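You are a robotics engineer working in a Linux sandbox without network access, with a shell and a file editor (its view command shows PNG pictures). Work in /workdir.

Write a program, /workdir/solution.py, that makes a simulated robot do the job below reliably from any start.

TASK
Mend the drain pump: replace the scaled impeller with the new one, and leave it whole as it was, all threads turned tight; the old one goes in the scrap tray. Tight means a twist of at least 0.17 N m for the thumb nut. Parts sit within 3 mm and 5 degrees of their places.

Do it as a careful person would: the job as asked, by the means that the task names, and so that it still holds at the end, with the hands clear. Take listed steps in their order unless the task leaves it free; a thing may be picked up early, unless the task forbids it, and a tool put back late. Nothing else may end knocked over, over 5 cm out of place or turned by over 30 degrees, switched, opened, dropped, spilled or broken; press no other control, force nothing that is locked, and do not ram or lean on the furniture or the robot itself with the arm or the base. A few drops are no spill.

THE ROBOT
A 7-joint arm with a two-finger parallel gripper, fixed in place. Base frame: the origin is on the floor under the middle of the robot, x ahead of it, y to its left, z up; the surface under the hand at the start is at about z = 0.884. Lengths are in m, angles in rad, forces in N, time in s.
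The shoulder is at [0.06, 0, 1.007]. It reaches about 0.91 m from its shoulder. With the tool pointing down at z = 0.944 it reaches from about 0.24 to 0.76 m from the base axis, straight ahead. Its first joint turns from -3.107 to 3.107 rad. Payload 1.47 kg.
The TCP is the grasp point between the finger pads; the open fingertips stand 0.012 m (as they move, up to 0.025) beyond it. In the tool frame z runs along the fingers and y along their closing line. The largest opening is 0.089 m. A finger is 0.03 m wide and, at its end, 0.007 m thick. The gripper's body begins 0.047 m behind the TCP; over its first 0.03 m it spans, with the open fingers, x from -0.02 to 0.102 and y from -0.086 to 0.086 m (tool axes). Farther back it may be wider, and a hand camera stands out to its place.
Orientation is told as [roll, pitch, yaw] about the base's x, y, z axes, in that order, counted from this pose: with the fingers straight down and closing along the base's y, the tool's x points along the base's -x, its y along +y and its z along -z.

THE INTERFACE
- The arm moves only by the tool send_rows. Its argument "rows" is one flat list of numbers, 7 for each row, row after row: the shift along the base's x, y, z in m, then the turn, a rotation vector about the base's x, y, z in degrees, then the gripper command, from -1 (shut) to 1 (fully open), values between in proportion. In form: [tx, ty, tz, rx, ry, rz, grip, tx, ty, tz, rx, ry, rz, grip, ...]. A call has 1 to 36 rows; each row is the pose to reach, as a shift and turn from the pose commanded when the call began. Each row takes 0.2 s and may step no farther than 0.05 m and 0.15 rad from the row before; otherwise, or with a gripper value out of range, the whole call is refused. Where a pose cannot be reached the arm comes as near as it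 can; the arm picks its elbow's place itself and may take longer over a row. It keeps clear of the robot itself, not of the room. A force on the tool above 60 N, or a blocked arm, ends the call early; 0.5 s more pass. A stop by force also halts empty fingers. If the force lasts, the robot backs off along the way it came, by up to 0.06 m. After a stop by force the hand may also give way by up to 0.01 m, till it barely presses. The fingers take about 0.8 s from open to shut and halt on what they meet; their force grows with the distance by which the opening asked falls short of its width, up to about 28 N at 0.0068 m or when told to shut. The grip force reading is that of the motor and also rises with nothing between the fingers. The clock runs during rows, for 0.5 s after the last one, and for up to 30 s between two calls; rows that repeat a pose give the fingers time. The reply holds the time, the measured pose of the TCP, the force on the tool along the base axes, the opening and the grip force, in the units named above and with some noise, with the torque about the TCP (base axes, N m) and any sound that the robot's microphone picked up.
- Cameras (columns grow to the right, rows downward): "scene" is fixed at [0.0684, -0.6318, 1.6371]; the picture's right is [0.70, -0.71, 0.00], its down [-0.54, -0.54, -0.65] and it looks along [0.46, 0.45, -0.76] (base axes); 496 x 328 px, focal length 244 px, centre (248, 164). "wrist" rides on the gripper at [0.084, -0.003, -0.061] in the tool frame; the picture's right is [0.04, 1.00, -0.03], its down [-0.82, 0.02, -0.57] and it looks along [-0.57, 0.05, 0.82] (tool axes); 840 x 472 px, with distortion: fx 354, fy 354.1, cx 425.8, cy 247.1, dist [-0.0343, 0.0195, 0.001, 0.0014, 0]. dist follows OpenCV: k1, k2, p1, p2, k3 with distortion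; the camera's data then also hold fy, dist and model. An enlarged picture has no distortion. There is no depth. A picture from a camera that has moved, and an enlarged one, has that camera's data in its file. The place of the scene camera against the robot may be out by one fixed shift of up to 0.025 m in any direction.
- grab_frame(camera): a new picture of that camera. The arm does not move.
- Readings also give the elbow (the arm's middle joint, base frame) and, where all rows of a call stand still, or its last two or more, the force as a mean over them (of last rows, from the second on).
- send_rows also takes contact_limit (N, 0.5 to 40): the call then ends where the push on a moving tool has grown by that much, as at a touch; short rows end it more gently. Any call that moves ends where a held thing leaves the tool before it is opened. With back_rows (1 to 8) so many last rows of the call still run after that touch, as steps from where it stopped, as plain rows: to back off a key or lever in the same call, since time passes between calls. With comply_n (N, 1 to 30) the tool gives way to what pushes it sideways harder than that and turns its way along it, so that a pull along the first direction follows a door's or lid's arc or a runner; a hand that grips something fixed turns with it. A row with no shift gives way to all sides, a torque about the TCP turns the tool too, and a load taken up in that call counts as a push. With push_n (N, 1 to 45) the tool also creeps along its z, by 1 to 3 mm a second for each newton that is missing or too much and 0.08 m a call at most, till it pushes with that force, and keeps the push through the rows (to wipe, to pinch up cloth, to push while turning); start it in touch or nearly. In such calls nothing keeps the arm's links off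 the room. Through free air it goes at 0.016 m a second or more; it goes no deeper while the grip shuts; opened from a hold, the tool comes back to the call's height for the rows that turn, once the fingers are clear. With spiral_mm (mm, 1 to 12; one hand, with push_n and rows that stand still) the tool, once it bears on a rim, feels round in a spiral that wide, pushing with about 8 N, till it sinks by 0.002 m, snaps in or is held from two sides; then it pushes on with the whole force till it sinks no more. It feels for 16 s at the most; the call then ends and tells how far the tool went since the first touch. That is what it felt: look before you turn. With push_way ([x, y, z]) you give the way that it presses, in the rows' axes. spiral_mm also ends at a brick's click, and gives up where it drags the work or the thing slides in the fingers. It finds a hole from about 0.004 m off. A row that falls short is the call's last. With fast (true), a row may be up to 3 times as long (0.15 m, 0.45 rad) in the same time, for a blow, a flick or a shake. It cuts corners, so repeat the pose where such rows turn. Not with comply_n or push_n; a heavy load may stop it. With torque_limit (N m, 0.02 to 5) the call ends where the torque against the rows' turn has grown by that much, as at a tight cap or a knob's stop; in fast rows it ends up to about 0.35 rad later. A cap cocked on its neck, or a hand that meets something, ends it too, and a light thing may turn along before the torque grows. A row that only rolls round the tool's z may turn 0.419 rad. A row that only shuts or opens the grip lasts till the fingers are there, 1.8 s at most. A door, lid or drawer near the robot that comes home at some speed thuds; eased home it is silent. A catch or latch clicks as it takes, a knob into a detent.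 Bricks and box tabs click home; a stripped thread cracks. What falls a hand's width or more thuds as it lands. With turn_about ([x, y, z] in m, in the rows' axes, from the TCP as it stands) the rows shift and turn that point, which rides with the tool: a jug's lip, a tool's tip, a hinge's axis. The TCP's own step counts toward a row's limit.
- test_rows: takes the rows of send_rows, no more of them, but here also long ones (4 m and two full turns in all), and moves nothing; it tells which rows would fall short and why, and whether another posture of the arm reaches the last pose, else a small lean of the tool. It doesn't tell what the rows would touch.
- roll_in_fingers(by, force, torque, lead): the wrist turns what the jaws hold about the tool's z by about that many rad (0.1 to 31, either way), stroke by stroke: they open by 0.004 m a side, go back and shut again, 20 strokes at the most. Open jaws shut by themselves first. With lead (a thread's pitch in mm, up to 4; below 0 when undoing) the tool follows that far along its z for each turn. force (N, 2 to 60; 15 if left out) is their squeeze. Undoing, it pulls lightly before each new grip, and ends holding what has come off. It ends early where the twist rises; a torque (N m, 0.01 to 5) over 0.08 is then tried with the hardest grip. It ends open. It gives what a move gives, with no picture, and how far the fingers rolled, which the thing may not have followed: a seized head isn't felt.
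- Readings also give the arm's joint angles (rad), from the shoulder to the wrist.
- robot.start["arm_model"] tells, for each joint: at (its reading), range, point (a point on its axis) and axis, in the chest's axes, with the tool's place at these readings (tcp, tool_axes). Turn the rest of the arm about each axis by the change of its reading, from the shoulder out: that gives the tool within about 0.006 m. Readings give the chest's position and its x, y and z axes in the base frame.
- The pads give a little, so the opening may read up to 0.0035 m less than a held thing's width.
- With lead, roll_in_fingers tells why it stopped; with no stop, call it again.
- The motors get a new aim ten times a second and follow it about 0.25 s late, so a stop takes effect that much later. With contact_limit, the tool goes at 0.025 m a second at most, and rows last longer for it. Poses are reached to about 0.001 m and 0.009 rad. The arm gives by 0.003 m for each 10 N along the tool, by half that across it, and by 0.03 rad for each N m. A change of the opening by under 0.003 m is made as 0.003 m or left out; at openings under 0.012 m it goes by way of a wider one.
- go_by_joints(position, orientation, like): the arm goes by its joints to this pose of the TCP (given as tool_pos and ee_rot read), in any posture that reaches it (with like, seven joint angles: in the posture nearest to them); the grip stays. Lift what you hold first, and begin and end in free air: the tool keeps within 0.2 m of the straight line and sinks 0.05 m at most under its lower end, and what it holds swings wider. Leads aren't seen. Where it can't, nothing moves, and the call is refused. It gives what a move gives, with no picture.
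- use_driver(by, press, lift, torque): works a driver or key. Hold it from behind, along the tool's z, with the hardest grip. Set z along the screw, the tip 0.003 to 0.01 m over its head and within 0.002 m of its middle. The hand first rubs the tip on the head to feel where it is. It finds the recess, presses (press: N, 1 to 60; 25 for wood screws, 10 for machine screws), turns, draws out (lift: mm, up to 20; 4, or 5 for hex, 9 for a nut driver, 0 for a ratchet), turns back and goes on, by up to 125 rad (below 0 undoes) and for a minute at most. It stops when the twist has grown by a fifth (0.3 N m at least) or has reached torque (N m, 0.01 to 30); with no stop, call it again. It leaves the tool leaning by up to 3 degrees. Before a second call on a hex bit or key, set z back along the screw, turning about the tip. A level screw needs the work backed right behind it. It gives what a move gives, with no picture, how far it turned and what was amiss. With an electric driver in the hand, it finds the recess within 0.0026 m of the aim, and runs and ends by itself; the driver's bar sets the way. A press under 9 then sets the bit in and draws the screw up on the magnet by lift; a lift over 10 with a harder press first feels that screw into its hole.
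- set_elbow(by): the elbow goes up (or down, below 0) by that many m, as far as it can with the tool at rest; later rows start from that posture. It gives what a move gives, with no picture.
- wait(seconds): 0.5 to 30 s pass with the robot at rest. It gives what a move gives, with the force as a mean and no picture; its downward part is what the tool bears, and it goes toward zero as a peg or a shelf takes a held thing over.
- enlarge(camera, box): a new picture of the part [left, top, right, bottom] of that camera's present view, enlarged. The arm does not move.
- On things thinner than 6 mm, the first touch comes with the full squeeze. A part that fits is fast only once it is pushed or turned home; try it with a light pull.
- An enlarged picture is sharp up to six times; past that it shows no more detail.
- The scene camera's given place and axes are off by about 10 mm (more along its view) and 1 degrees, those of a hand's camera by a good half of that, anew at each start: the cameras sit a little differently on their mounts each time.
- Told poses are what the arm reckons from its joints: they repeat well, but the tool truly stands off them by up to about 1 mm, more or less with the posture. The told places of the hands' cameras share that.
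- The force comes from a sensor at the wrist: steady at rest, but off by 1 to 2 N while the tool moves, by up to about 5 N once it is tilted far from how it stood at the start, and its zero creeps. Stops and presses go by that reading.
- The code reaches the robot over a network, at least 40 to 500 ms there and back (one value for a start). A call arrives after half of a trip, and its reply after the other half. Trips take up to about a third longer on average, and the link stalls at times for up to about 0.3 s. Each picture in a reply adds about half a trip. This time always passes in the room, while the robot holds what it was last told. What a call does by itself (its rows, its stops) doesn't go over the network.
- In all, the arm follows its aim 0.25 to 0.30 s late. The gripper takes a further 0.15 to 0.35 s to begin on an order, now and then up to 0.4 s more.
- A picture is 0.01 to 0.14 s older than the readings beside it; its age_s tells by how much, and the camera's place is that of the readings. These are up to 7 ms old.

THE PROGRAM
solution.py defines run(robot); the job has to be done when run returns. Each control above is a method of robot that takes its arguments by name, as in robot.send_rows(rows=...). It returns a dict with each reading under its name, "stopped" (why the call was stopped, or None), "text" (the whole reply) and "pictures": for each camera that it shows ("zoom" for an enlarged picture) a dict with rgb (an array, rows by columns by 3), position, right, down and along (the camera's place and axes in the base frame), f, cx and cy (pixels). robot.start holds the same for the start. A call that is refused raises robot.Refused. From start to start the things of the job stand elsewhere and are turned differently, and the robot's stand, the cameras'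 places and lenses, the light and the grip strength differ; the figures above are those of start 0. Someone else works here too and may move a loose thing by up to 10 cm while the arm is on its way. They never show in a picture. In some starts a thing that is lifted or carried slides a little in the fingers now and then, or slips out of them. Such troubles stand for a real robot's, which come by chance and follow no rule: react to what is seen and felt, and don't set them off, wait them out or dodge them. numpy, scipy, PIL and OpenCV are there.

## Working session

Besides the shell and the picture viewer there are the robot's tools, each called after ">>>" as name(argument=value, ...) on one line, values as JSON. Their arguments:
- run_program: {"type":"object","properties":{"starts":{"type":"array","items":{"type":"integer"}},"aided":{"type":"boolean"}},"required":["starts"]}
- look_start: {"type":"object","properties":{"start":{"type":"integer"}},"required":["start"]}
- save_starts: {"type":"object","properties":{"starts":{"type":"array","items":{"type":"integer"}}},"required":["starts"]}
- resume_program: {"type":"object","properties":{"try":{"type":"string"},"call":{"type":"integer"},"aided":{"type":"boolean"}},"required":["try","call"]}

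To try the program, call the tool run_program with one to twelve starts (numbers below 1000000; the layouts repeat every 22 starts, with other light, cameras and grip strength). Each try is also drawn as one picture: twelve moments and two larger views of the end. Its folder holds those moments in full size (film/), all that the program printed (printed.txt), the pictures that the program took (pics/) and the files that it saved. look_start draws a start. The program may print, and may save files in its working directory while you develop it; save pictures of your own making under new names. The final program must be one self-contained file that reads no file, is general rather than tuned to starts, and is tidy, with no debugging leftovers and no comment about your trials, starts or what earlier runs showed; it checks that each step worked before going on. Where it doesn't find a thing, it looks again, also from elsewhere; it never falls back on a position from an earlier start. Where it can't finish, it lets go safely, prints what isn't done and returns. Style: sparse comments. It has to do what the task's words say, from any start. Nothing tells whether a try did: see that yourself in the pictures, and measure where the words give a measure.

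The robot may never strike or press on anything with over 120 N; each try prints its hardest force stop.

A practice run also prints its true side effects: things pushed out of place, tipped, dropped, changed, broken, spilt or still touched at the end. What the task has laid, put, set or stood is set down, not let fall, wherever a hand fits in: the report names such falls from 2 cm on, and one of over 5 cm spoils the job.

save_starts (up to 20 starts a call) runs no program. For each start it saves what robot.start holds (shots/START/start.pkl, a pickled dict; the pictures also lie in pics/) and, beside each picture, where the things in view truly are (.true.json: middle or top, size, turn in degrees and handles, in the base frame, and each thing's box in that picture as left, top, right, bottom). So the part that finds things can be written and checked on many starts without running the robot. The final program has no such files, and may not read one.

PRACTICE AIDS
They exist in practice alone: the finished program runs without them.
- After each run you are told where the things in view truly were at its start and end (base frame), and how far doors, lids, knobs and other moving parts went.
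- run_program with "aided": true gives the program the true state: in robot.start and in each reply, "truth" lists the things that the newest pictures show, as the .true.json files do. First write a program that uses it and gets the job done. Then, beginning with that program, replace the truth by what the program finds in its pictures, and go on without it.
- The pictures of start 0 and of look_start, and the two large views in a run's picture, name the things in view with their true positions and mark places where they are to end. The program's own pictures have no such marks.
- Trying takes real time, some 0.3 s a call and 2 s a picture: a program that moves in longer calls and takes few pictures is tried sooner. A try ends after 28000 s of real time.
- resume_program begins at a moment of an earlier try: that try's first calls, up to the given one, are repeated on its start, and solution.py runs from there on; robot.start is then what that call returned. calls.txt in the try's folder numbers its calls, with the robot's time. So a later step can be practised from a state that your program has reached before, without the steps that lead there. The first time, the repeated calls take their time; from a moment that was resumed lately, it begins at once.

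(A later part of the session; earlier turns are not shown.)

>>> run_program(starts=[141,142,143,144,145,146,147,148,149,150,151,152])

```text
start 141: the program ran to its end; ended at 1798 s after 997 calls; force stops 0; side effects: none; picture: runs/025_start141/film.png
truly, at the start (base frame, m): new impeller middle [0.669, 0.063, 0.907], turned -98.0 degrees; pump housing middle [0.648, -0.056, 0.975], turned -102.0 degrees; clamp plate middle [0.674, -0.062, 0.989], turned -102.0 degrees; thumb nut middle [0.705, -0.068, 0.998], turned -94.0 degrees; thumb nut middle [0.654, -0.023, 0.999], turned 64.0 degrees; thumb nut middle [0.641, -0.089, 0.998], turned -102.0 degrees; pump scrap top [0.708, -0.273, 0.901], turned -1.0 degrees; pump motor middle [0.667, -0.06, 0.946], turned -102.0 degrees; pump parts board middle [0.656, -0.076, 0.892], turned -91.0 degrees
truly, at the end (base frame, m): pump housing middle [0.646, -0.055, 0.975], turned -100.0 degrees; clamp plate middle [0.673, -0.061, 0.989], turned -101.0 degrees; thumb nut middle [0.702, -0.066, 0.998], turned -21.0 degrees; thumb nut middle [0.652, -0.022, 0.998], turned 176.0 degrees; thumb nut middle [0.639, -0.088, 0.998], turned -109.0 degrees; scaled impeller middle [0.705, -0.268, 0.911], turned 167.0 degrees; pump scrap top [0.709, -0.273, 0.901], turned -1.0 degrees; pump motor middle [0.664, -0.059, 0.946], turned -101.0 degrees; pump parts board middle [0.657, -0.076, 0.892], turned -91.0 degrees
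truly, parts that move: lantern switch turns from 0 (shut) to 60 (open) degrees: -0 at the start, -0 to -0 on the way, -0 at the end; lantern battery lid turns from 0 (shut) to 85 (open) degrees: -0 at the start, -0 to -0 on the way, -0 at the end; battery tester test button slides from 0 (shut) to 3 (open) mm: -0 at the start, -0 to -0 on the way, -0 at the end
Trying again: the shaft cap is not where it was
Trying again: the clamp plate has shifted in the fingers
Trying again: the hand was stopped on its way (stopped in row 4: the held thing left the tool; the commanded pose is now the measured one)
The pump is mended.

start 142: the program ran to its end; ended at 1822 s after 1005 calls; force stops 0; side effects: none; picture: runs/025_start142/film.png
truly, at the start (base frame, m): new impeller middle [0.719, 0.155, 0.901], turned -43.0 degrees; pump housing middle [0.597, 0.051, 0.967], turned -81.0 degrees; clamp plate middle [0.622, 0.055, 0.98], turned -81.0 degrees; thumb nut middle [0.652, 0.06, 0.989], turned -103.0 degrees; thumb nut middle [0.591, 0.083, 0.99], turned 29.0 degrees; thumb nut middle [0.601, 0.019, 0.99], turned 24.0 degrees; pump scrap top [0.706, -0.108, 0.895], turned -81.0 degrees; pump motor middle [0.615, 0.054, 0.939], turned -81.0 degrees
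truly, at the end (base frame, m): pump housing middle [0.597, 0.052, 0.967], turned -80.0 degrees; clamp plate middle [0.623, 0.057, 0.98], turned -81.0 degrees; thumb nut middle [0.652, 0.061, 0.989], turned 155.0 degrees; thumb nut middle [0.592, 0.084, 0.989], turned -70.0 degrees; thumb nut middle [0.602, 0.02, 0.989], turned -14.0 degrees; scaled impeller middle [0.704, -0.103, 0.905], turned 177.0 degrees; pump scrap top [0.708, -0.107, 0.895], turned -81.0 degrees; pump motor middle [0.615, 0.055, 0.939], turned -81.0 degrees; pump parts board middle [0.635, 0.071, 0.887], turned -84.0 degrees
truly, parts that move: lantern battery lid turns from 0 (shut) to 85 (open) degrees: -0 at the start, -0 to -0 on the way, -0 at the end; lantern switch turns from 0 (shut) to 60 (open) degrees: -0 at the start, -0 to -0 on the way, -0 at the end
The pump is mended.

start 143: the program ran to its end; ended at 1722 s after 1073 calls; force stops 0; side effects: none; picture: runs/025_start143/film.png
truly, at the start (base frame, m): new impeller middle [0.536, -0.157, 0.89], turned -101.0 degrees; pump housing middle [0.636, -0.167, 0.955], turned -80.0 degrees; clamp plate middle [0.661, -0.162, 0.969], turned -80.0 degrees; thumb nut middle [0.69, -0.157, 0.978], turned -33.0 degrees; thumb nut middle [0.63, -0.135, 0.977], turned -80.0 degrees; thumb nut middle [0.642, -0.198, 0.977], turned -80.0 degrees; pump scrap top [0.671, -0.344, 0.885], turned 6.0 degrees
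truly, at the end (base frame, m): pump housing middle [0.636, -0.168, 0.955], turned -81.0 degrees; clamp plate middle [0.662, -0.163, 0.969], turned -81.0 degrees; thumb nut middle [0.69, -0.158, 0.977], turned 63.0 degrees; thumb nut middle [0.631, -0.136, 0.977], turned -46.0 degrees; thumb nut middle [0.641, -0.199, 0.977], turned -36.0 degrees; scaled impeller middle [0.669, -0.34, 0.894], turned 160.0 degrees; pump scrap top [0.672, -0.344, 0.885], turned 6.0 degrees; pump motor middle [0.654, -0.164, 0.928], turned -81.0 degrees; pump parts board middle [0.644, -0.152, 0.877], turned -95.0 degrees
truly, parts that move: lantern switch turns from 0 (shut) to 60 (open) degrees: -0 at the start, -0 to -0 on the way, -0 at the end; lantern battery lid turns from 0 (shut) to 85 (open) degrees: -0 at the start, -0 to -0 on the way, -0 at the end
The pump is mended.

start 144: the program ran to its end; ended at 1838 s after 1012 calls; force stops 0; side effects: none; picture: runs/025_start144/film.png
truly, at the start (base frame, m): new impeller middle [0.653, -0.315, 0.899], turned 32.0 degrees; pump housing middle [0.515, -0.389, 0.964], turned -140.0 degrees; clamp plate middle [0.532, -0.408, 0.977], turned -140.0 degrees; thumb nut middle [0.551, -0.43, 0.985], turned -140.0 degrees; thumb nut middle [0.539, -0.368, 0.986], turned -148.0 degrees; thumb nut middle [0.491, -0.409, 0.986], turned -178.0 degrees; pump scrap top [0.436, -0.55, 0.894], turned 45.0 degrees; pump motor middle [0.527, -0.402, 0.936], turned -140.0 degrees; pump parts board middle [0.53, -0.382, 0.885], turned -135.0 degrees; scrap tray middle [0.436, -0.55, 0.902], turned 45.0 degrees
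truly, at the end (base frame, m): pump housing middle [0.516, -0.388, 0.963], turned -138.0 degrees; clamp plate middle [0.534, -0.407, 0.976], turned -138.0 degrees; thumb nut middle [0.552, -0.428, 0.985], turned 5.0 degrees; thumb nut middle [0.539, -0.367, 0.985], turned 178.0 degrees; thumb nut middle [0.492, -0.409, 0.985], turned -132.0 degrees; scaled impeller middle [0.439, -0.546, 0.903], turned 133.0 degrees; pump scrap top [0.439, -0.552, 0.894], turned 45.0 degrees; pump motor middle [0.528, -0.401, 0.936], turned -138.0 degrees; pump parts board middle [0.533, -0.384, 0.885], turned -136.0 degrees; scrap tray middle [0.439, -0.552, 0.902], turned 45.0 degrees
truly, parts that move: lantern battery lid turns from 0 (shut) to 85 (open) degrees: -0 at the start, -0 to -0 on the way, -0 at the end; lantern switch turns from 0 (shut) to 60 (open) degrees: -0 at the start, -0 to -0 on the way, -0 at the end
The pump is mended.

start 145: the program ran to its end; ended at 1733 s after 1086 calls; force stops 0; side effects: none; picture: runs/025_start145/film.png
truly, at the start (base frame, m): new impeller middle [0.451, -0.28, 0.894], turned 90.0 degrees; pump housing middle [0.439, -0.429, 0.961], turned -131.0 degrees; clamp plate middle [0.459, -0.446, 0.974], turned -131.0 degrees; thumb nut middle [0.482, -0.466, 0.983], turned 97.0 degrees; thumb nut middle [0.461, -0.404, 0.984], turned -5.0 degrees; thumb nut middle [0.418, -0.454, 0.983], turned -131.0 degrees; pump scrap top [0.342, -0.602, 0.888], turned -136.0 degrees; pump motor middle [0.454, -0.441, 0.932], turned -131.0 degrees
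truly, at the end (base frame, m): pump housing middle [0.44, -0.429, 0.96], turned -129.0 degrees; clamp plate middle [0.461, -0.446, 0.974], turned -130.0 degrees; thumb nut middle [0.483, -0.465, 0.983], turned 4.0 degrees; thumb nut middle [0.461, -0.403, 0.983], turned 62.0 degrees; thumb nut middle [0.418, -0.453, 0.983], turned 146.0 degrees; scaled impeller middle [0.346, -0.598, 0.898], turned 123.0 degrees; pump scrap top [0.345, -0.604, 0.888], turned -136.0 degrees; pump motor middle [0.454, -0.44, 0.932], turned -130.0 degrees; pump parts board middle [0.459, -0.419, 0.88], turned -135.0 degrees
truly, parts that move: peg drawer slides from 0 (shut) to 400 (open) mm: 0 at the start, 0 to 0 on the way, 0 at the end; battery drawer slides from 0 (shut) to 400 (open) mm: 0 at the start, 0 to 0 on the way, 0 at the end; lantern switch turns from 0 (shut) to 60 (open) degrees: -0 at the start, -0 to -0 on the way, -0 at the end; lantern battery lid turns from 0 (shut) to 85 (open) degrees: -0 at the start, -0 to -0 on the way, -0 at the end
The pump is mended.

start 146: the program ran to its end; ended at 1605 s after 1021 calls; force stops 0; side effects: none; picture: runs/025_start146/film.png
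truly, at the start (base frame, m): new impeller middle [0.538, -0.291, 0.901], turned 75.0 degrees; pump housing middle [0.496, -0.4, 0.965], turned -118.0 degrees; clamp plate middle [0.518, -0.412, 0.978], turned -118.0 degrees; thumb nut middle [0.543, -0.425, 0.986], turned 70.0 degrees; thumb nut middle [0.51, -0.373, 0.986], turned 167.0 degrees; thumb nut middle [0.481, -0.428, 0.987], turned -52.0 degrees; pump scrap top [0.444, -0.603, 0.896], turned 52.0 degrees
truly, at the end (base frame, m): pump housing middle [0.496, -0.401, 0.965], turned -119.0 degrees; clamp plate middle [0.518, -0.413, 0.978], turned -119.0 degrees; thumb nut middle [0.543, -0.426, 0.986], turned -57.0 degrees; thumb nut middle [0.51, -0.373, 0.986], turned 91.0 degrees; thumb nut middle [0.48, -0.428, 0.986], turned 160.0 degrees; scaled impeller middle [0.431, -0.589, 0.905], turned 130.0 degrees; pump scrap top [0.432, -0.594, 0.896], turned 53.0 degrees; pump motor middle [0.511, -0.409, 0.938], turned -119.0 degrees; pump parts board middle [0.517, -0.407, 0.888], turned -132.0 degrees
truly, parts that move: lantern battery lid turns from 0 (shut) to 85 (open) degrees: -0 at the start, -0 to -0 on the way, -0 at the end; lantern switch turns from 0 (shut) to 60 (open) degrees: -0 at the start, -0 to -0 on the way, -0 at the end
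Trying again: the clamp plate clings to the housing
Trying again: the new impeller is not where it was
The pump is mended.

start 147: the program ran to its end; ended at 1915 s after 1001 calls; force stops 0; side effects: none; picture: runs/025_start147/film.png
truly, at the start (base frame, m): new impeller middle [0.601, -0.054, 0.898], turned -35.0 degrees; pump housing middle [0.66, -0.135, 0.963], turned -116.0 degrees; clamp plate middle [0.684, -0.146, 0.976], turned -116.0 degrees; thumb nut middle [0.71, -0.159, 0.985], turned 168.0 degrees; thumb nut middle [0.674, -0.106, 0.986], turned -66.0 degrees; thumb nut middle [0.646, -0.163, 0.985], turned -15.0 degrees; pump scrap top [0.603, -0.317, 0.892], turned 57.0 degrees; face flannel middle [0.413, -0.524, 0.883], its own corners [[0.385, -0.383, 0.883], [0.275, -0.547, 0.883], [0.439, -0.659, 0.883], [0.549, -0.495, 0.883]], 100% lying open
truly, at the end (base frame, m): pump housing middle [0.659, -0.134, 0.962], turned -114.0 degrees; clamp plate middle [0.683, -0.146, 0.976], turned -115.0 degrees; thumb nut middle [0.709, -0.157, 0.984], turned 105.0 degrees; thumb nut middle [0.673, -0.105, 0.984], turned -62.0 degrees; thumb nut middle [0.645, -0.162, 0.984], turned -20.0 degrees; scaled impeller middle [0.603, -0.312, 0.902], turned 160.0 degrees; pump scrap top [0.605, -0.317, 0.892], turned 57.0 degrees; pump motor middle [0.676, -0.142, 0.935], turned -115.0 degrees; pump parts board middle [0.666, -0.135, 0.884], turned -120.0 degrees; scrap tray middle [0.605, -0.317, 0.901], turned 57.0 degrees
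truly, parts that move: peg drawer slides from 0 (shut) to 400 (open) mm: 54.9 at the start, 54.9 to 54.9 on the way, 54.9 at the end; battery drawer slides from 0 (shut) to 400 (open) mm: 0 at the start, 0 to 0 on the way, 0 at the end; lantern switch turns from 0 (shut) to 60 (open) degrees: -0 at the start, -0 to -0 on the way, -0 at the end
Trying again: the clamp plate clings to the housing
The pump is mended.

start 148: the program ran to its end; ended at 1539 s after 845 calls; force stops 0; side effects: none; picture: runs/025_start148/film.png
truly, at the start (base frame, m): new impeller middle [0.613, -0.17, 0.895], turned 137.0 degrees; pump housing middle [0.525, -0.312, 0.962], turned -111.0 degrees; clamp plate middle [0.55, -0.321, 0.975], turned -111.0 degrees; thumb nut middle [0.578, -0.332, 0.984], turned -111.0 degrees; thumb nut middle [0.536, -0.281, 0.984], turned 103.0 degrees; thumb nut middle [0.513, -0.342, 0.984], turned -111.0 degrees; pump scrap top [0.469, -0.519, 0.889], turned -127.0 degrees
truly, at the end (base frame, m): pump housing middle [0.527, -0.313, 0.962], turned -111.0 degrees; clamp plate middle [0.552, -0.322, 0.975], turned -111.0 degrees; thumb nut middle [0.58, -0.333, 0.984], turned 156.0 degrees; thumb nut middle [0.538, -0.282, 0.984], turned 145.0 degrees; thumb nut middle [0.515, -0.343, 0.984], turned 52.0 degrees; scaled impeller middle [0.469, -0.515, 0.899], turned 137.0 degrees; pump scrap top [0.47, -0.52, 0.889], turned -127.0 degrees; pump motor middle [0.544, -0.319, 0.933], turned -111.0 degrees; pump parts board middle [0.541, -0.329, 0.881], turned -127.0 degrees
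truly, parts that move: lantern battery lid turns from 0 (shut) to 85 (open) degrees: -0 at the start, -0 to -0 on the way, -0 at the end; lantern switch turns from 0 (shut) to 60 (open) degrees: -0 at the start, -0 to -0 on the way, -0 at the end
The pump is mended.

start 149: the program ran to its end; ended at 1845 s after 1173 calls; force stops 0; side effects: none; picture: runs/025_start149/film.png
truly, at the start (base frame, m): new impeller middle [0.441, -0.252, 0.892], turned -160.0 degrees; pump housing middle [0.556, -0.24, 0.959], turned -115.0 degrees; clamp plate middle [0.58, -0.251, 0.972], turned -115.0 degrees; thumb nut middle [0.607, -0.263, 0.981], turned 122.0 degrees; thumb nut middle [0.57, -0.21, 0.981], turned -8.0 degrees; thumb nut middle [0.543, -0.269, 0.981], turned -49.0 degrees; pump scrap top [0.486, -0.447, 0.887], turned -22.0 degrees
truly, at the end (base frame, m): pump housing middle [0.557, -0.242, 0.958], turned -116.0 degrees; clamp plate middle [0.581, -0.253, 0.972], turned -116.0 degrees; thumb nut middle [0.608, -0.265, 0.98], turned 24.0 degrees; thumb nut middle [0.571, -0.212, 0.98], turned -102.0 degrees; thumb nut middle [0.543, -0.271, 0.98], turned -96.0 degrees; scaled impeller middle [0.488, -0.446, 0.896], turned 141.0 degrees; pump scrap top [0.489, -0.45, 0.887], turned -23.0 degrees; pump motor middle [0.574, -0.25, 0.93], turned -115.0 degrees; pump parts board middle [0.564, -0.256, 0.878], turned -121.0 degrees
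truly, parts that move: lantern switch turns from 0 (shut) to 60 (open) degrees: -0 at the start, -0 to -0 on the way, -0 at the end; lantern battery lid turns from 0 (shut) to 85 (open) degrees: -0 at the start, -0 to -0 on the way, -0 at the end
Trying again: the new impeller is not where it was
The pump is mended.

start 150: the program ran to its end; ended at 1504 s after 863 calls; force stops 0; side effects: none; picture: runs/025_start150/film.png
truly, at the start (base frame, m): new impeller middle [0.587, -0.306, 0.893], turned 126.0 degrees; pump housing middle [0.473, -0.369, 0.959], turned -127.0 degrees; clamp plate middle [0.494, -0.385, 0.972], turned -127.0 degrees; thumb nut middle [0.518, -0.402, 0.981], turned -127.0 degrees; thumb nut middle [0.492, -0.343, 0.982], turned 171.0 degrees; thumb nut middle [0.454, -0.394, 0.982], turned -126.0 degrees; pump scrap top [0.416, -0.595, 0.888], turned 48.0 degrees
truly, at the end (base frame, m): pump housing middle [0.474, -0.369, 0.959], turned -126.0 degrees; clamp plate middle [0.496, -0.385, 0.972], turned -126.0 degrees; thumb nut middle [0.519, -0.403, 0.981], turned 1.0 degrees; thumb nut middle [0.494, -0.343, 0.981], turned 107.0 degrees; thumb nut middle [0.455, -0.395, 0.981], turned -133.0 degrees; scaled impeller middle [0.416, -0.592, 0.897], turned 132.0 degrees; pump scrap top [0.418, -0.597, 0.888], turned 48.0 degrees; pump motor middle [0.49, -0.38, 0.931], turned -127.0 degrees; pump parts board middle [0.493, -0.397, 0.879], turned -127.0 degrees
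truly, parts that move: lantern battery lid turns from 0 (shut) to 85 (open) degrees: -0 at the start, -0 to -0 on the way, -0 at the end; lantern switch turns from 0 (shut) to 60 (open) degrees: -0 at the start, -0 to -0 on the way, -0 at the end
The pump is mended.

start 151: the program ran to its end; ended at 1895 s after 1202 calls; force stops 0; side effects: none; picture: runs/025_start151/film.png
truly, at the start (base frame, m): new impeller middle [0.55, -0.441, 0.889], turned -98.0 degrees; pump housing middle [0.403, -0.472, 0.953], turned -120.0 degrees; clamp plate middle [0.425, -0.485, 0.966], turned -120.0 degrees; thumb nut middle [0.45, -0.499, 0.975], turned -170.0 degrees; thumb nut middle [0.419, -0.445, 0.975], turned -78.0 degrees; thumb nut middle [0.387, -0.499, 0.976], turned 58.0 degrees; pump scrap top [0.309, -0.664, 0.884], turned -43.0 degrees; pump motor middle [0.418, -0.481, 0.926], turned -120.0 degrees; rechargeable battery middle [0.649, -0.177, 0.882], turned -87.0 degrees; rechargeable battery middle [0.647, -0.145, 0.882], turned -87.0 degrees; rechargeable battery middle [0.65, -0.209, 0.882], turned -87.0 degrees; battery tray middle [0.65, -0.193, 0.879], turned -87.0 degrees; rechargeable battery middle [0.652, -0.241, 0.882], turned -87.0 degrees
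truly, at the end (base frame, m): pump housing middle [0.404, -0.473, 0.953], turned -120.0 degrees; clamp plate middle [0.427, -0.485, 0.966], turned -120.0 degrees; thumb nut middle [0.451, -0.5, 0.975], turned 102.0 degrees; thumb nut middle [0.42, -0.445, 0.974], turned 163.0 degrees; thumb nut middle [0.388, -0.499, 0.974], turned -134.0 degrees; scaled impeller middle [0.309, -0.659, 0.893], turned 120.0 degrees; pump scrap top [0.31, -0.664, 0.884], turned -42.0 degrees; pump motor middle [0.42, -0.481, 0.926], turned -120.0 degrees; pump parts board middle [0.416, -0.502, 0.875], turned -137.0 degrees
truly, parts that move: lantern battery lid turns from 0 (shut) to 85 (open) degrees: -0 at the start, -0 to -0 on the way, -0 at the end; lantern switch turns from 0 (shut) to 60 (open) degrees: -0 at the start, -0 to -0 on the way, -0 at the end
The pump is mended.

start 152: the program ran to its end; ended at 2067 s after 1074 calls; force stops 0; side effects: none; picture: runs/025_start152/film.png
truly, at the start (base frame, m): new impeller middle [0.586, -0.347, 0.899], turned 98.0 degrees; pump housing middle [0.499, -0.438, 0.968], turned -134.0 degrees; clamp plate middle [0.518, -0.457, 0.982], turned -134.0 degrees; thumb nut middle [0.54, -0.479, 0.991], turned 28.0 degrees; thumb nut middle [0.522, -0.414, 0.992], turned 138.0 degrees; thumb nut middle [0.475, -0.462, 0.991], turned 39.0 degrees; pump scrap top [0.339, -0.592, 0.894], turned 27.0 degrees; face flannel middle [0.086, -0.67, 0.884], its own corners [[0.13, -0.534, 0.884], [-0.046, -0.622, 0.884], [0.042, -0.8, 0.884], [0.218, -0.711, 0.884]], 100% lying open; scrap tray middle [0.339, -0.592, 0.902], turned 27.0 degrees
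truly, at the end (base frame, m): pump housing middle [0.496, -0.437, 0.968], turned -135.0 degrees; clamp plate middle [0.516, -0.455, 0.982], turned -134.0 degrees; thumb nut middle [0.537, -0.477, 0.991], turned 142.0 degrees; thumb nut middle [0.519, -0.412, 0.991], turned 101.0 degrees; thumb nut middle [0.472, -0.461, 0.991], turned -120.0 degrees; scaled impeller middle [0.344, -0.59, 0.903], turned 123.0 degrees; pump scrap top [0.342, -0.594, 0.894], turned 27.0 degrees; pump motor middle [0.509, -0.45, 0.939], turned -134.0 degrees; pump parts board middle [0.498, -0.457, 0.885], turned -150.0 degrees; scrap tray middle [0.342, -0.594, 0.902], turned 27.0 degrees
truly, parts that move: lantern switch turns from 0 (shut) to 60 (open) degrees: -0 at the start, -0 to -0 on the way, -0 at the end
Trying again: the clamp plate clings to the housing
The pump is mended.
```

```bash
cd /workdir && ls && cat build.sh && wc -l src/*.py core.py && ls runs 2>/dev/null | tail -20; cat ev.sh lg.sh
```

```text
__pycache__
base.py
build.sh
cal7.pkl
core.py
core_new.py
core_old.py
e1.py
e2.py
e3.py
e4.py
e5.py
e6.py
e7.py
ev.sh
fuzz.py
fuzz2.py
g_new.pkl
g_old.pkl
lg.sh
lib.py
log.txt
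mont.py
p.py
p1.py
pairs.pkl
pics
r_n1.pkl
r_n1.txt
r_n2.pkl
r_n2.txt
r_new.pkl
r_old.pkl
r_old.txt
r_old3.pkl
runs
shots
solution.py
src
src_015
src_016
src_021
start0
t_cal.py
t_cap.py
t_cmp.py
t_col.py
t_dim.py
t_fork.py
t_free.py
t_gl.py
t_h.py
t_lay.py
t_leads.py
t_nut.py
t_one.py
t_out.py
t_out2.py
t_pair.py
t_q.py
t_reg.py
t_room.py
t_two.py
t_v.py
t_w.py
t_wb.py
t_wb2.py
t_wb3.py
t_x.py
t_x2.py
tab.py
view
vt.py
#!/bin/bash
cat src/a_cam.py src/b1_find.py src/b2_fit.py src/b3_parts.py src/c_arm.py src/d_bench.py src/e_handle.py src/f_job.py > core.py
cat core.py "$@" > solution.py; python -m py_compile solution.py && wc -l core.py
   152 src/a_cam.py
   148 src/b1_find.py
   160 src/b2_fit.py
   100 src/b3_parts.py
   220 src/c_arm.py
   350 src/d_bench.py
    75 src/dbg.py
   240 src/e_handle.py
   425 src/f_job.py
   104 src/old_b2.py
   153 src/old_c_arm.py
    23 src/x_bind.py
   155 src/x_cycle.py
    33 src/x_drop.py
     7 src/x_elbow.py
    20 src/x_nut.py
     9 src/x_pop.py
    19 src/x_pry.py
    13 src/x_stuck.py
    64 src/x_tight.py
  1795 core.py
  4265 total
024_start133
024_start134
024_start135
024_start136
024_start137
024_start138
024_start139
024_start140
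025_start141
025_start142
025_start143
025_start144
025_start145
025_start146
025_start147
025_start148
025_start149
025_start150
025_start151
025_start152
#!/bin/bash
# ev.sh run [from to] [pattern]: event lines with call numbers
awk -v a=${2:-0} -v b=${3:-99999} '/^#/{n=substr($1,2)+0} /^=|^REF/&&n>=a&&n<=b{print n, substr($0,2)}' runs/$1/log.txt | grep -E "${4:-.}" | sed 's/  */ /g' | cut -c1-${W:-130}
#!/bin/bash
# lg.sh run from to [exclude]
awk -v a=$2 -v b=$3 '/^#/{n=substr($1,2)+0} n>=a&&n<=b' runs/$1/log.txt | grep -v "enlarge\|grab_fr\|${4:-zzzz}" | sed "s/<[a-z_]*//; s/ cycle / /; s/{'fast': True}/f/; s/'contact_limit': /cl/; s/'torque_limit': /tl/; s/'push_n': /push/; s/ r [-0-9.]* [-0-9.]* / y/; s/ q [-0-9.]* [-0-9.]*//; s/stopped in row \([0-9]*\): the \(force\|torque\|twist\).*/STOP\1/; s/  */ /g" | cut -c1-${W:-150}
```

```bash
cd /workdir && cat src/a_cam.py src/b1_find.py src/b2_fit.py
```

```text
"""Replaces the impeller of the drain pump."""
import itertools
from collections import namedtuple
from dataclasses import dataclass

import cv2
import numpy as np
from scipy import ndimage
from scipy.optimize import least_squares, minimize
from scipy.spatial.transform import Rotation

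UP = np.array([0.0, 0.0, 1.0])
TOOL_DOWN = np.diag([-1.0, 1.0, -1.0])
SHOULDER = np.array([0.06, 0.0, 1.007])


class Trouble(Exception):
    """A step that did not work."""


def wrap(angle, period=2 * np.pi):
    return (angle + period / 2) % period - period / 2


def turned(vector):
    return Rotation.from_rotvec(vector).as_matrix()


def unit(vector):
    return vector / np.linalg.norm(vector, axis=-1, keepdims=True)


def heading(angle):
    return np.array([np.cos(angle), np.sin(angle), 0.0])


def bearing(vector):
    return float(np.arctan2(vector[1], vector[0]))


def at_height(point, z):
    return np.array([point[0], point[1], z], float)


def apart(a, b):
    return float(np.hypot(a[0] - b[0], a[1] - b[1]))


def tool_axes(yaw, lean=(0.0, 0.0)):
    """The lean is a turn about a level axis, made after the yaw."""
    return turned([*lean, 0.0]) @ turned(UP * yaw) @ TOOL_DOWN


def tilt_of(axis):
    return float(np.arccos(np.clip(axis[2], -1, 1)))


def lean_of(axis):
    """The turn about a level axis that takes the vertical to this axis."""
    return tilt_of(axis) * heading(bearing(axis) + np.pi / 2)[:2]


def white_of(rgb):
    """The colour of the lightest parts of a picture that are not burnt out."""
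    rgb = rgb[::3, ::3].reshape(-1, 3).astype(np.float32) + 1
    light = rgb.min(1) * (rgb.max(1) < 251)
    return np.median(rgb[light >= np.percentile(light, 85)], 0)


class View:
    """A picture with its camera, corrected by a shift and a turn in the camera's axes."""

    def __init__(self, picture, correction=np.zeros(6), white=None):
        self.picture = picture
        self.rgb = np.asarray(picture["rgb"])
        self.white = white_of(self.rgb) if white is None else white
        axes = np.array([picture["right"], picture["down"], picture["along"]], float).T
        axes = Rotation.from_matrix(axes).as_matrix()
        self.eye = np.array(picture["position"], float) + axes @ correction[:3]
        self.axes = axes @ turned(correction[3:])
        self.focal = np.array([picture["f"], picture.get("fy", picture["f"])], float)
        self.centre = np.array([picture["cx"], picture["cy"]], float) - 0.5
        self.dist = np.array(picture.get("dist", np.zeros(5)), float)

    def balanced(self):
        """The picture without a strong colour cast. A slight one may be the things' own."""
        cast = np.log(self.white) - np.log(self.white).mean()
        return self.rgb * np.exp(-cast * ramp(np.ptp(cast), 0.1, 0.6)).astype(np.float32)

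    def pixels(self, points):
        local = (np.asarray(points) - self.eye) @ self.axes
        depth = np.maximum(local[..., 2], 1e-6)
        x, y = np.clip(local[..., 0] / depth, -9, 9), np.clip(local[..., 1] / depth, -9, 9)
        if self.dist.any():
            k1, k2, p1, p2, k3 = self.dist
            r2 = np.minimum(x * x + y * y, 3.5)
            gain = 1 + r2 * (k1 + r2 * (k2 + r2 * k3))
            x, y = (x * gain + 2 * p1 * x * y + p2 * (r2 + 2 * x * x),
                    y * gain + 2 * p2 * x * y + p1 * (r2 + 2 * y * y))
        return np.stack([x, y], -1) * self.focal + self.centre

    def shows(self, pixels, margin=2):
        size = np.array(self.rgb.shape[1::-1])
        return np.all((pixels >= margin) & (pixels <= size - 1 - margin), -1)

    def slide(self, point, z):
        """The point at height z on the line of sight through the given one."""
        ray = point - self.eye
        return self.eye + ray * (z - self.eye[2]) / ray[2]


class Plan:
    """What a view shows of a level square, redrawn as seen from straight above."""

    def __init__(self, view, middle, half, cell):
        self.view, self.cell = view, cell
        n = int(round(half / cell))
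        self.corner = np.array(middle, float) - [n * cell, n * cell, 0]
        x, y = np.meshgrid(*[np.arange(2 * n + 1) * cell] * 2)
        self.points = self.corner + np.stack([x, y, 0 * x], -1)
        pixels = view.pixels(self.points).astype(np.float32)
        self.seen = view.shows(pixels)
        rgb = view.balanced()
        blur = 0.4 * cell * view.focal[0] / np.linalg.norm(view.eye - middle)
        if blur > 0.5:
            rgb = cv2.GaussianBlur(rgb, (0, 0), blur)
        self.rgb = cv2.remap(rgb, pixels[..., 0], pixels[..., 1], cv2.INTER_LINEAR,
                             borderMode=cv2.BORDER_REPLICATE)

    def point(self, column, row):
        return self.corner + np.array([column, row, 0]) * self.cell

    def distance(self, point):
        return np.linalg.norm((self.points - point)[..., :2], axis=-1)

    def ring_mean(self, image, inner, outer):
        n = int(outer / self.cell) + 1
        radius = np.hypot(*np.mgrid[-n:n + 1, -n:n + 1])
        kernel = np.clip(outer / self.cell + 0.5 - radius, 0, 1)
        if inner > 0:
            kernel *= np.clip(radius - inner / self.cell + 0.5, 0, 1)
        return cv2.filter2D(image.astype(np.float32), -1, (kernel / kernel.sum()).astype(np.float32))

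    def peaks(self, score, spacing, least, most=12):
        size = 2 * int(spacing / self.cell) + 1
        rows, columns = np.nonzero((score >= ndimage.maximum_filter(score, size)) & (score > least) & self.seen)
        order = np.argsort(-score[rows, columns])[:most]
        return [(float(score[rows[i], columns[i]]), self.point(columns[i], rows[i])) for i in order]


def ramp(value, low, high):
    return np.clip((value - low) / (high - low), 0, 1)


# The pump at its usual size: heights are over the board that it stands on.
STUD_CIRCLE = 0.0369
NUT_TOP = 0.1096
BORE_SINK = 0.0005  # the dark of a nut's bore begins this far under its face
TRAY_HEIGHT = 0.025
BENCH = 0.889  # about where to look for the board


def brass(rgb):
    r, g, b = np.moveaxis(rgb + 4, -1, 0)
    return ramp(1 - b / r + 0.3 * ramp(r, 210, 245), 0.25, 0.42) * ramp(g / r, 0.4, 0.5) * ramp(g / r, 1.35, 1.2)


def golden(rgb):
    r, g, b = np.moveaxis(rgb + 4, -1, 0)
    return ramp(b / g, 0.55, 0.4) * ramp(g / r, 0.42, 0.52) * ramp(g / r, 1.3, 1.15)


def wood(rgb):
    r, g, b = np.moveaxis(rgb + 4, -1, 0)
    return (ramp(b / r, 0.88, 0.8) * ramp(b / r, 0.22, 0.32) * ramp(g / r, 0.5, 0.58) * ramp(g / r, 1.02, 0.95)
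            * ramp(r, 25, 40) * ramp(r, 230, 200) * ramp(b / g, 1.12, 1.02))


def green(rgb):
    r, g, b = np.moveaxis(rgb + 6, -1, 0)
    return ramp(g / r, 1.2, 1.45) * ramp(g / b, 0.98, 1.1)


def red(rgb):
    r, g, b = np.moveaxis(rgb + 6, -1, 0)
    return ramp(g / r, 0.6, 0.52) * ramp(b / r, 0.62, 0.5)


def speckled(rgb):
    shade = np.log(rgb.mean(-1) + 20)
    contrast = np.sqrt(cv2.GaussianBlur((shade - cv2.medianBlur(shade, 5)) ** 2, (0, 0), 1.5))
    r, g, b = np.moveaxis(rgb + 4, -1, 0)
    return ramp(contrast, 0.03, 0.1) * ramp(b / r, 0.98, 0.88) * ramp(b / g, 0.45, 0.6)


def dark_grey(rgb):
    rgb = (rgb + 4) / np.percentile(rgb, 85, axis=(0, 1))
    r, g, b = np.moveaxis(rgb, -1, 0)
    return ramp(b / r, 0.8, 0.9) * ramp(b / r, 1.7, 1.5) * ramp(g, 0.15, 0.25) * ramp(g, 0.85, 0.7)


def drab(rgb):
    return ramp((rgb.min(-1) + 10) / (rgb.max(-1) + 10), 0.5, 0.62)


def free_room(plan):
    """How far each place lies from the nearest edge of anything."""
    shade = cv2.GaussianBlur(np.log(plan.rgb + 15), (0, 0), 0.0025 / plan.cell)
    shade = 2 * shade - shade.mean(-1, keepdims=True)
    slope = np.sqrt(sum(np.gradient(shade, axis=axis) ** 2 for axis in (0, 1)).mean(-1)) / plan.cell
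    edges = ndimage.binary_opening(slope > 22, np.ones((2, 2)))
    return ndimage.distance_transform_edt(plan.seen & ~edges) * plan.cell


def change(plan, earlier):
    """How surely each place differs from an earlier plan of the same square."""
    ratio = cv2.GaussianBlur(np.log((plan.rgb + 15) / (earlier.rgb + 15)), (0, 0), 0.7)
    return np.where(earlier.seen, ramp(np.abs(ratio - np.median(ratio, (0, 1))).max(-1), 0.1, 0.22), 1)


def find_tray(view, board):
    """The corners of the red tray near this point of the board, at half its height, or None."""
    plan = Plan(view, board + UP * TRAY_HEIGHT / 2, 0.42, 0.003)
    patches = ndimage.binary_opening(red(plan.rgb) * plan.seen > 0.5, np.ones((3, 3)))
    outlines = cv2.findContours(patches.astype(np.uint8), cv2.RETR_EXTERNAL, cv2.CHAIN_APPROX_SIMPLE)[0]
    for outline in sorted(outlines, key=cv2.contourArea, reverse=True):
        box = cv2.minAreaRect(outline)
        if 0.06 < min(box[1]) * plan.cell and max(box[1]) * plan.cell < 0.17:
            return np.array([plan.point(*corner) for corner in cv2.boxPoints(box)])
    return None


def pump_bearings(views):
    """Where the board seems to lie round the shoulder, the likeliest place first."""
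    vote = 0
    for view in views:
        plan = Plan(view, at_height(SHOULDER, BENCH), 1.0, 0.01)
        rgb = plan.rgb * 200 / view.white.mean()
        share = np.maximum(plan.ring_mean(plan.seen, 0, 0.2), 0.5)
        board = plan.ring_mean(wood(rgb) * plan.seen, 0, 0.12) + plan.ring_mean(wood(rgb) * plan.seen, 0, 0.27) * 3
        tray = np.minimum(plan.ring_mean(red(rgb) * plan.seen, 0.1, 0.32) * 100, 1)
        vote = vote + board * (1 + tray) / share
    radius = plan.distance(SHOULDER)
    plan.seen = (radius > 0.4) & (radius < 0.75) & (plan.points[..., 0] > -0.1)
    return [bearing(point - SHOULDER) for _, point in plan.peaks(vote * plan.seen, 0.2, 0.2, 3)]


def nut_bores(view, middle, half, cell=0.0004):
    """Dark bores with a brass face all round them, as (score, point)."""
    plan = Plan(view, middle, half, cell)
    light = cv2.GaussianBlur(plan.rgb[..., :2].mean(-1), (0, 0), 0.0009 / cell)
    steps = [np.round(heading(k * np.pi / 6)[:2] * 0.0065 / cell).astype(int) for k in range(12)]
    face = np.min([np.roll(light, step, (0, 1)) for step in steps], 0)
    score = (1 - (light + 3) / (face + 3)) * plan.ring_mean(brass(plan.rgb) * plan.seen, 0.0042, 0.008)
    return plan.peaks(score * (plan.ring_mean(plan.seen, 0, 0.008) > 0.98), 0.008, 0.2)


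def bore_middle(view, point):
    for _ in range(2):
        plan = Plan(view, point, 0.006, 0.0001)
        light = cv2.GaussianBlur(plan.rgb[..., :2].mean(-1), (0, 0), 1)
        radius = plan.distance(point)
        dark, face = np.percentile(light[radius < 0.002], 30), np.median(light[radius > 0.0045])
        labels, _ = ndimage.label(light <= dark + 0.4 * abs(face - dark))
        bore = labels == np.bincount(labels[radius < 0.002])[1:].argmax() + 1
        hull = cv2.moments(cv2.convexHull(np.argwhere(bore)[:, ::-1].astype(np.float32)))
        if hull["m00"] > 0:
            point = plan.point(hull["m10"] / hull["m00"], hull["m01"] / hull["m00"])
    return point


def find_nuts(view, middle, half, cell=0.0004):
    """The bores of the pump's three nuts, in turn round their middle, or None."""
    best, found = 0.0, None
    for trio in itertools.combinations(nut_bores(view, middle, half, cell), 3):
        points = np.array([point for _, point in trio])
        sides = np.linalg.norm(points - np.roll(points, 1, 0), axis=1) / (STUD_CIRCLE * 3 ** 0.5)
        score = sum(score for score, _ in trio)
        if abs(sides.mean() - 1) < 0.25 and np.ptp(sides) < 0.1 and score > best:
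            best, found = score, points
    if found is None:
        return None
    return np.array(sorted((bore_middle(view, p) for p in found), key=lambda p: bearing(p - found.mean(0))))


def adjust(sightings, correction, bores, touched=None):
    """Fits the camera's error on its mount, and the three bores, to (picture, pixels) pairs."""
    def misfit(x):
        seen = [(View(picture, x[:6]).pixels(x[6:].reshape(3, 3)) - pixels).ravel() for picture, pixels in sightings]
        felt = 0.0 if touched is None else (x[8 + 3 * touched[0]] + BORE_SINK - touched[1]) / 0.0001
        return np.concatenate([x[:3] / 0.007, x[3:6] / 0.012, [felt], *seen])

    fit = least_squares(misfit, np.concatenate([correction, bores.ravel()]), x_scale=0.001)
    return fit.x[:6], fit.x[6:].reshape(3, 3), float(np.std(fit.fun[7:]))


def matched(found, bores):
    """The found bores in the order of the known ones."""
    return min((np.roll(found, k, 0) for k in range(3)),
               key=lambda trial: np.abs(trial - trial.mean(0) - bores + bores.mean(0)).sum())


def grid(middle, half, step):
    ticks = np.arange(-int(half / step), int(half / step) + 1) * step
    return middle + np.array([(x, y, 0.0) for x in ticks for y in ticks])


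def circle(middle, radius, axis, spacing):
    u = unit(np.cross(axis, [0.3, 0.9, 0.1]))
    angle = np.linspace(0, 2 * np.pi, max(9, int(2 * np.pi * radius / spacing)))[:, None]
    return middle + radius * (np.cos(angle) * u + np.sin(angle) * np.cross(axis, u))


def line(a, b, spacing):
    return np.linspace(a, b, 2 + int(np.linalg.norm(b - a) / spacing))


class Shape:
    """Solid rods (end, end, radius) about a foot, with rings and lines on faces that look up (1) or down (-1)."""

    def __init__(self, scale, rods, rings=(), lines=()):
        self.rods = [(np.array(a) * scale, np.array(b) * scale, radius * scale) for a, b, radius in rods]
        self.rings = [(np.array(middle) * scale, radius * scale, facing) for middle, radius, facing in rings]
        self.lines = [(np.array(a) * scale, np.array(b) * scale, facing) for a, b, facing in lines]
        self.points = np.concatenate(self.creases(0.004))
        self.radius = np.linalg.norm(self.points[:, :2], axis=1).max()
        self.middle = UP * self.points[:, 2].max() / 2

    def joined(self, other, foot):
        return Shape(1, self.rods + [(a + foot, b + foot, radius) for a, b, radius in other.rods],
                     self.rings + [(middle + foot, *rest) for middle, *rest in other.rings],
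                     self.lines + [(a + foot, b + foot, facing) for a, b, facing in other.lines])

    def creases(self, spacing, eye=None):
        def shown(point, facing):
            return eye is None or facing * (eye - point)[2] > 0

        return ([line(a, b, spacing) for a, b, facing in self.lines if shown(a, facing)]
                + [circle(middle, radius, UP, spacing) for middle, radius, facing in self.rings if shown(middle, facing)]
                + [circle(end, radius, unit(b - a), spacing) for a, b, radius in self.rods for end in (a, b)])

    def contains(self, points):
        inside = np.zeros(points.shape[:-1], bool)
        for a, b, radius in self.rods:
            length = np.linalg.norm(b - a)
            along = (points - a) @ (b - a) / length
            across = np.sum((points - a) ** 2, -1) - along ** 2
            inside |= (along > 0) & (along < length - 0.0002) & (across < (radius - 0.0001) ** 2)
        return inside

    def outline(self, eye, spacing):
        """The short edges that are seen from the eye, as pairs of ends."""
        curves = self.creases(spacing, eye)
        for a, b, radius in self.rods:
            side = radius * unit(np.cross(b - a, eye - a))
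            curves += [line(a + side, b + side, spacing), line(a - side, b - side, spacing)]
        edges = np.concatenate([np.stack([curve[:-1], curve[1:]], 1) for curve in curves])
        ray = unit(eye - edges[:, 0])[:, None] * np.geomspace(0.0007, 0.07, 20)[:, None]
        return edges[~self.contains(edges[:, :1] + ray).any(1)]


Fit = namedtuple("Fit", "score foot axes")


def best(fits):
    return max(fits, key=lambda fit: fit.score)


def ranked(fits):
    return sorted(fits, key=lambda fit: -fit.score)


class Sight:
    """The thinned edges of a view, with their directions doubled so that dark and light sides count alike."""

    def __init__(self, view, middle, covers=()):
        self.view, self.blurred, self.tinted = view, {}, None
        self.pixel = max((middle - view.eye) @ view.axes[:, 2], 0.05) / view.focal[0]
        sigma = max(0.8, 0.00018 / self.pixel)
        shade = cv2.GaussianBlur(np.log(view.rgb.astype(np.float32) + 20), (0, 0), sigma)
        dy, dx = np.gradient(shade, axis=(0, 1))
        way = np.stack([(dx * dx - dy * dy).mean(-1), 2 * (dx * dy).mean(-1)], -1) * 2 * np.pi * sigma ** 2
        power = np.linalg.norm(way, axis=-1).astype(np.float32)
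        angle = np.arctan2(way[..., 1], way[..., 0]).astype(np.float32) / 2
        rows, columns = np.indices(power.shape, np.float32)
        ridge = np.all([power >= cv2.remap(power, columns + k * np.cos(angle), rows + k * np.sin(angle),
                                           cv2.INTER_LINEAR) for k in (-1, 1)], 0)
        self.way = (way * (ridge * power / (power ** 2 + 0.09 ** 4))[..., None]).astype(np.float32)
        self.hidden = np.zeros(power.shape, np.uint8)
        for points in covers:
            self.cover(points)

    def cover(self, points):
        cv2.fillConvexPoly(self.hidden, cv2.convexHull(self.view.pixels(points).astype(np.int32)), 1)

    def sift(self, tint, known):
        """Drops the edges that lie away from this colour, and those of the known (shape, fit) pairs."""
        size = 2 * int(0.0009 / self.pixel) + 1
        self.tinted = (tint(self.view.balanced()) > 0.5).astype(np.uint8)
        kept = cv2.dilate(self.tinted, np.ones((size, size)))
        for shape, fit in known:
            edges = fit.foot + shape.outline(fit.axes.T @ (self.view.eye - fit.foot), 0.002) @ fit.axes.T
            cv2.polylines(kept, self.view.pixels(edges).round().astype(np.int32), False, 0, size)
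        self.way *= kept[..., None]
        return self

    def tinted_share(self, points):
        pixels = self.view.pixels(0.7 * points + 0.3 * points.mean(0))
        return self.tinted[tuple(pixels[self.view.shows(pixels)].astype(int).T[::-1])].sum() / len(points)

    def field(self, width):
        if width not in self.blurred:
            sigma = max(0.8, width / self.pixel)
            way = cv2.GaussianBlur(self.way, (0, 0), sigma) * np.float32(sigma * 2.5)
            self.blurred[width] = way / (1 + np.sum(way ** 2, -1, keepdims=True) ** 2 / 3) ** 0.25
        return self.blurred[width]

    def visible(self, shape, foot, axes, spacing):
        """The shape's edges in sight, and a weight that falls where little of it is left to see."""
        edges = shape.outline(axes.T @ (self.view.eye - foot), spacing)
        pixels = self.view.pixels(foot + edges.mean(1) @ axes.T)
        shown = self.view.shows(pixels)
        shown[shown] = self.hidden[tuple(pixels[shown].astype(int).T[::-1])] == 0
        return (edges[shown], min(1.0, shown.mean() / 0.3)) if shown.any() else (edges, 0.0)

    def match(self, edges, feet, width):
        """What share of the edges is found, for each of these places. Finds in one direction alone count nothing."""
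        span = np.diff(self.view.pixels(feet.mean(0) + edges), axis=1)[:, 0]
        length = np.linalg.norm(span, axis=1) + 1e-9
        way = np.stack([span[:, 1] ** 2 - span[:, 0] ** 2, -2 * span[:, 0] * span[:, 1]], -1) / length[:, None] ** 2
        pixels = self.view.pixels(feet[:, None] + edges.mean(1)).astype(np.float32)
        found = cv2.remap(self.field(width), pixels[..., 0], pixels[..., 1], cv2.INTER_LINEAR)

        def spread(lengths):
            total, one_sided = np.maximum(lengths.sum(-1), 0), np.linalg.norm(lengths @ way, axis=-1)
            return np.sqrt(np.maximum(total ** 2 - one_sided ** 2, 0))

        return spread(np.einsum("fek,ek->fe", found, way) * length) / (spread(length) + 1e-9)

    def search(self, shape, feet, axes, width=0.0007):
        edges, weight = self.visible(shape, feet.mean(0), axes, 3 * width)
        scores = weight * self.match(edges @ axes.T, feet, width)
        return Fit(float(scores.max()), feet[scores.argmax()], axes)


def refine(sight, shape, fit, shifts, turns=()):
    """Moves a shape along the shifts, and round the turns through its middle, till it suits the sight best."""
    shifts, turns = np.reshape(shifts, (-1, 3)), np.reshape(turns, (-1, 3))
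    count = len(shifts) + len(turns)

    def moved(x):
        axes = turned(x[len(shifts):] @ turns / shape.radius) @ fit.axes
        foot = fit.foot + x[:len(shifts)] @ shifts + (fit.axes - axes) @ shape.middle
        return Fit(weight * sight.match(edges @ axes.T, foot[None], width)[0], foot, axes)

    for width in (0.0007, 0.0003):
        edges, weight = sight.visible(shape, fit.foot, fit.axes, 0.0012)
        options = dict(initial_simplex=np.eye(count + 1, count, -1) * width, xatol=2e-5, fatol=1e-3)
        fit = moved(minimize(lambda x: -moved(x).score, np.zeros(count), method="Nelder-Mead", options=options).x)
    return fit
```

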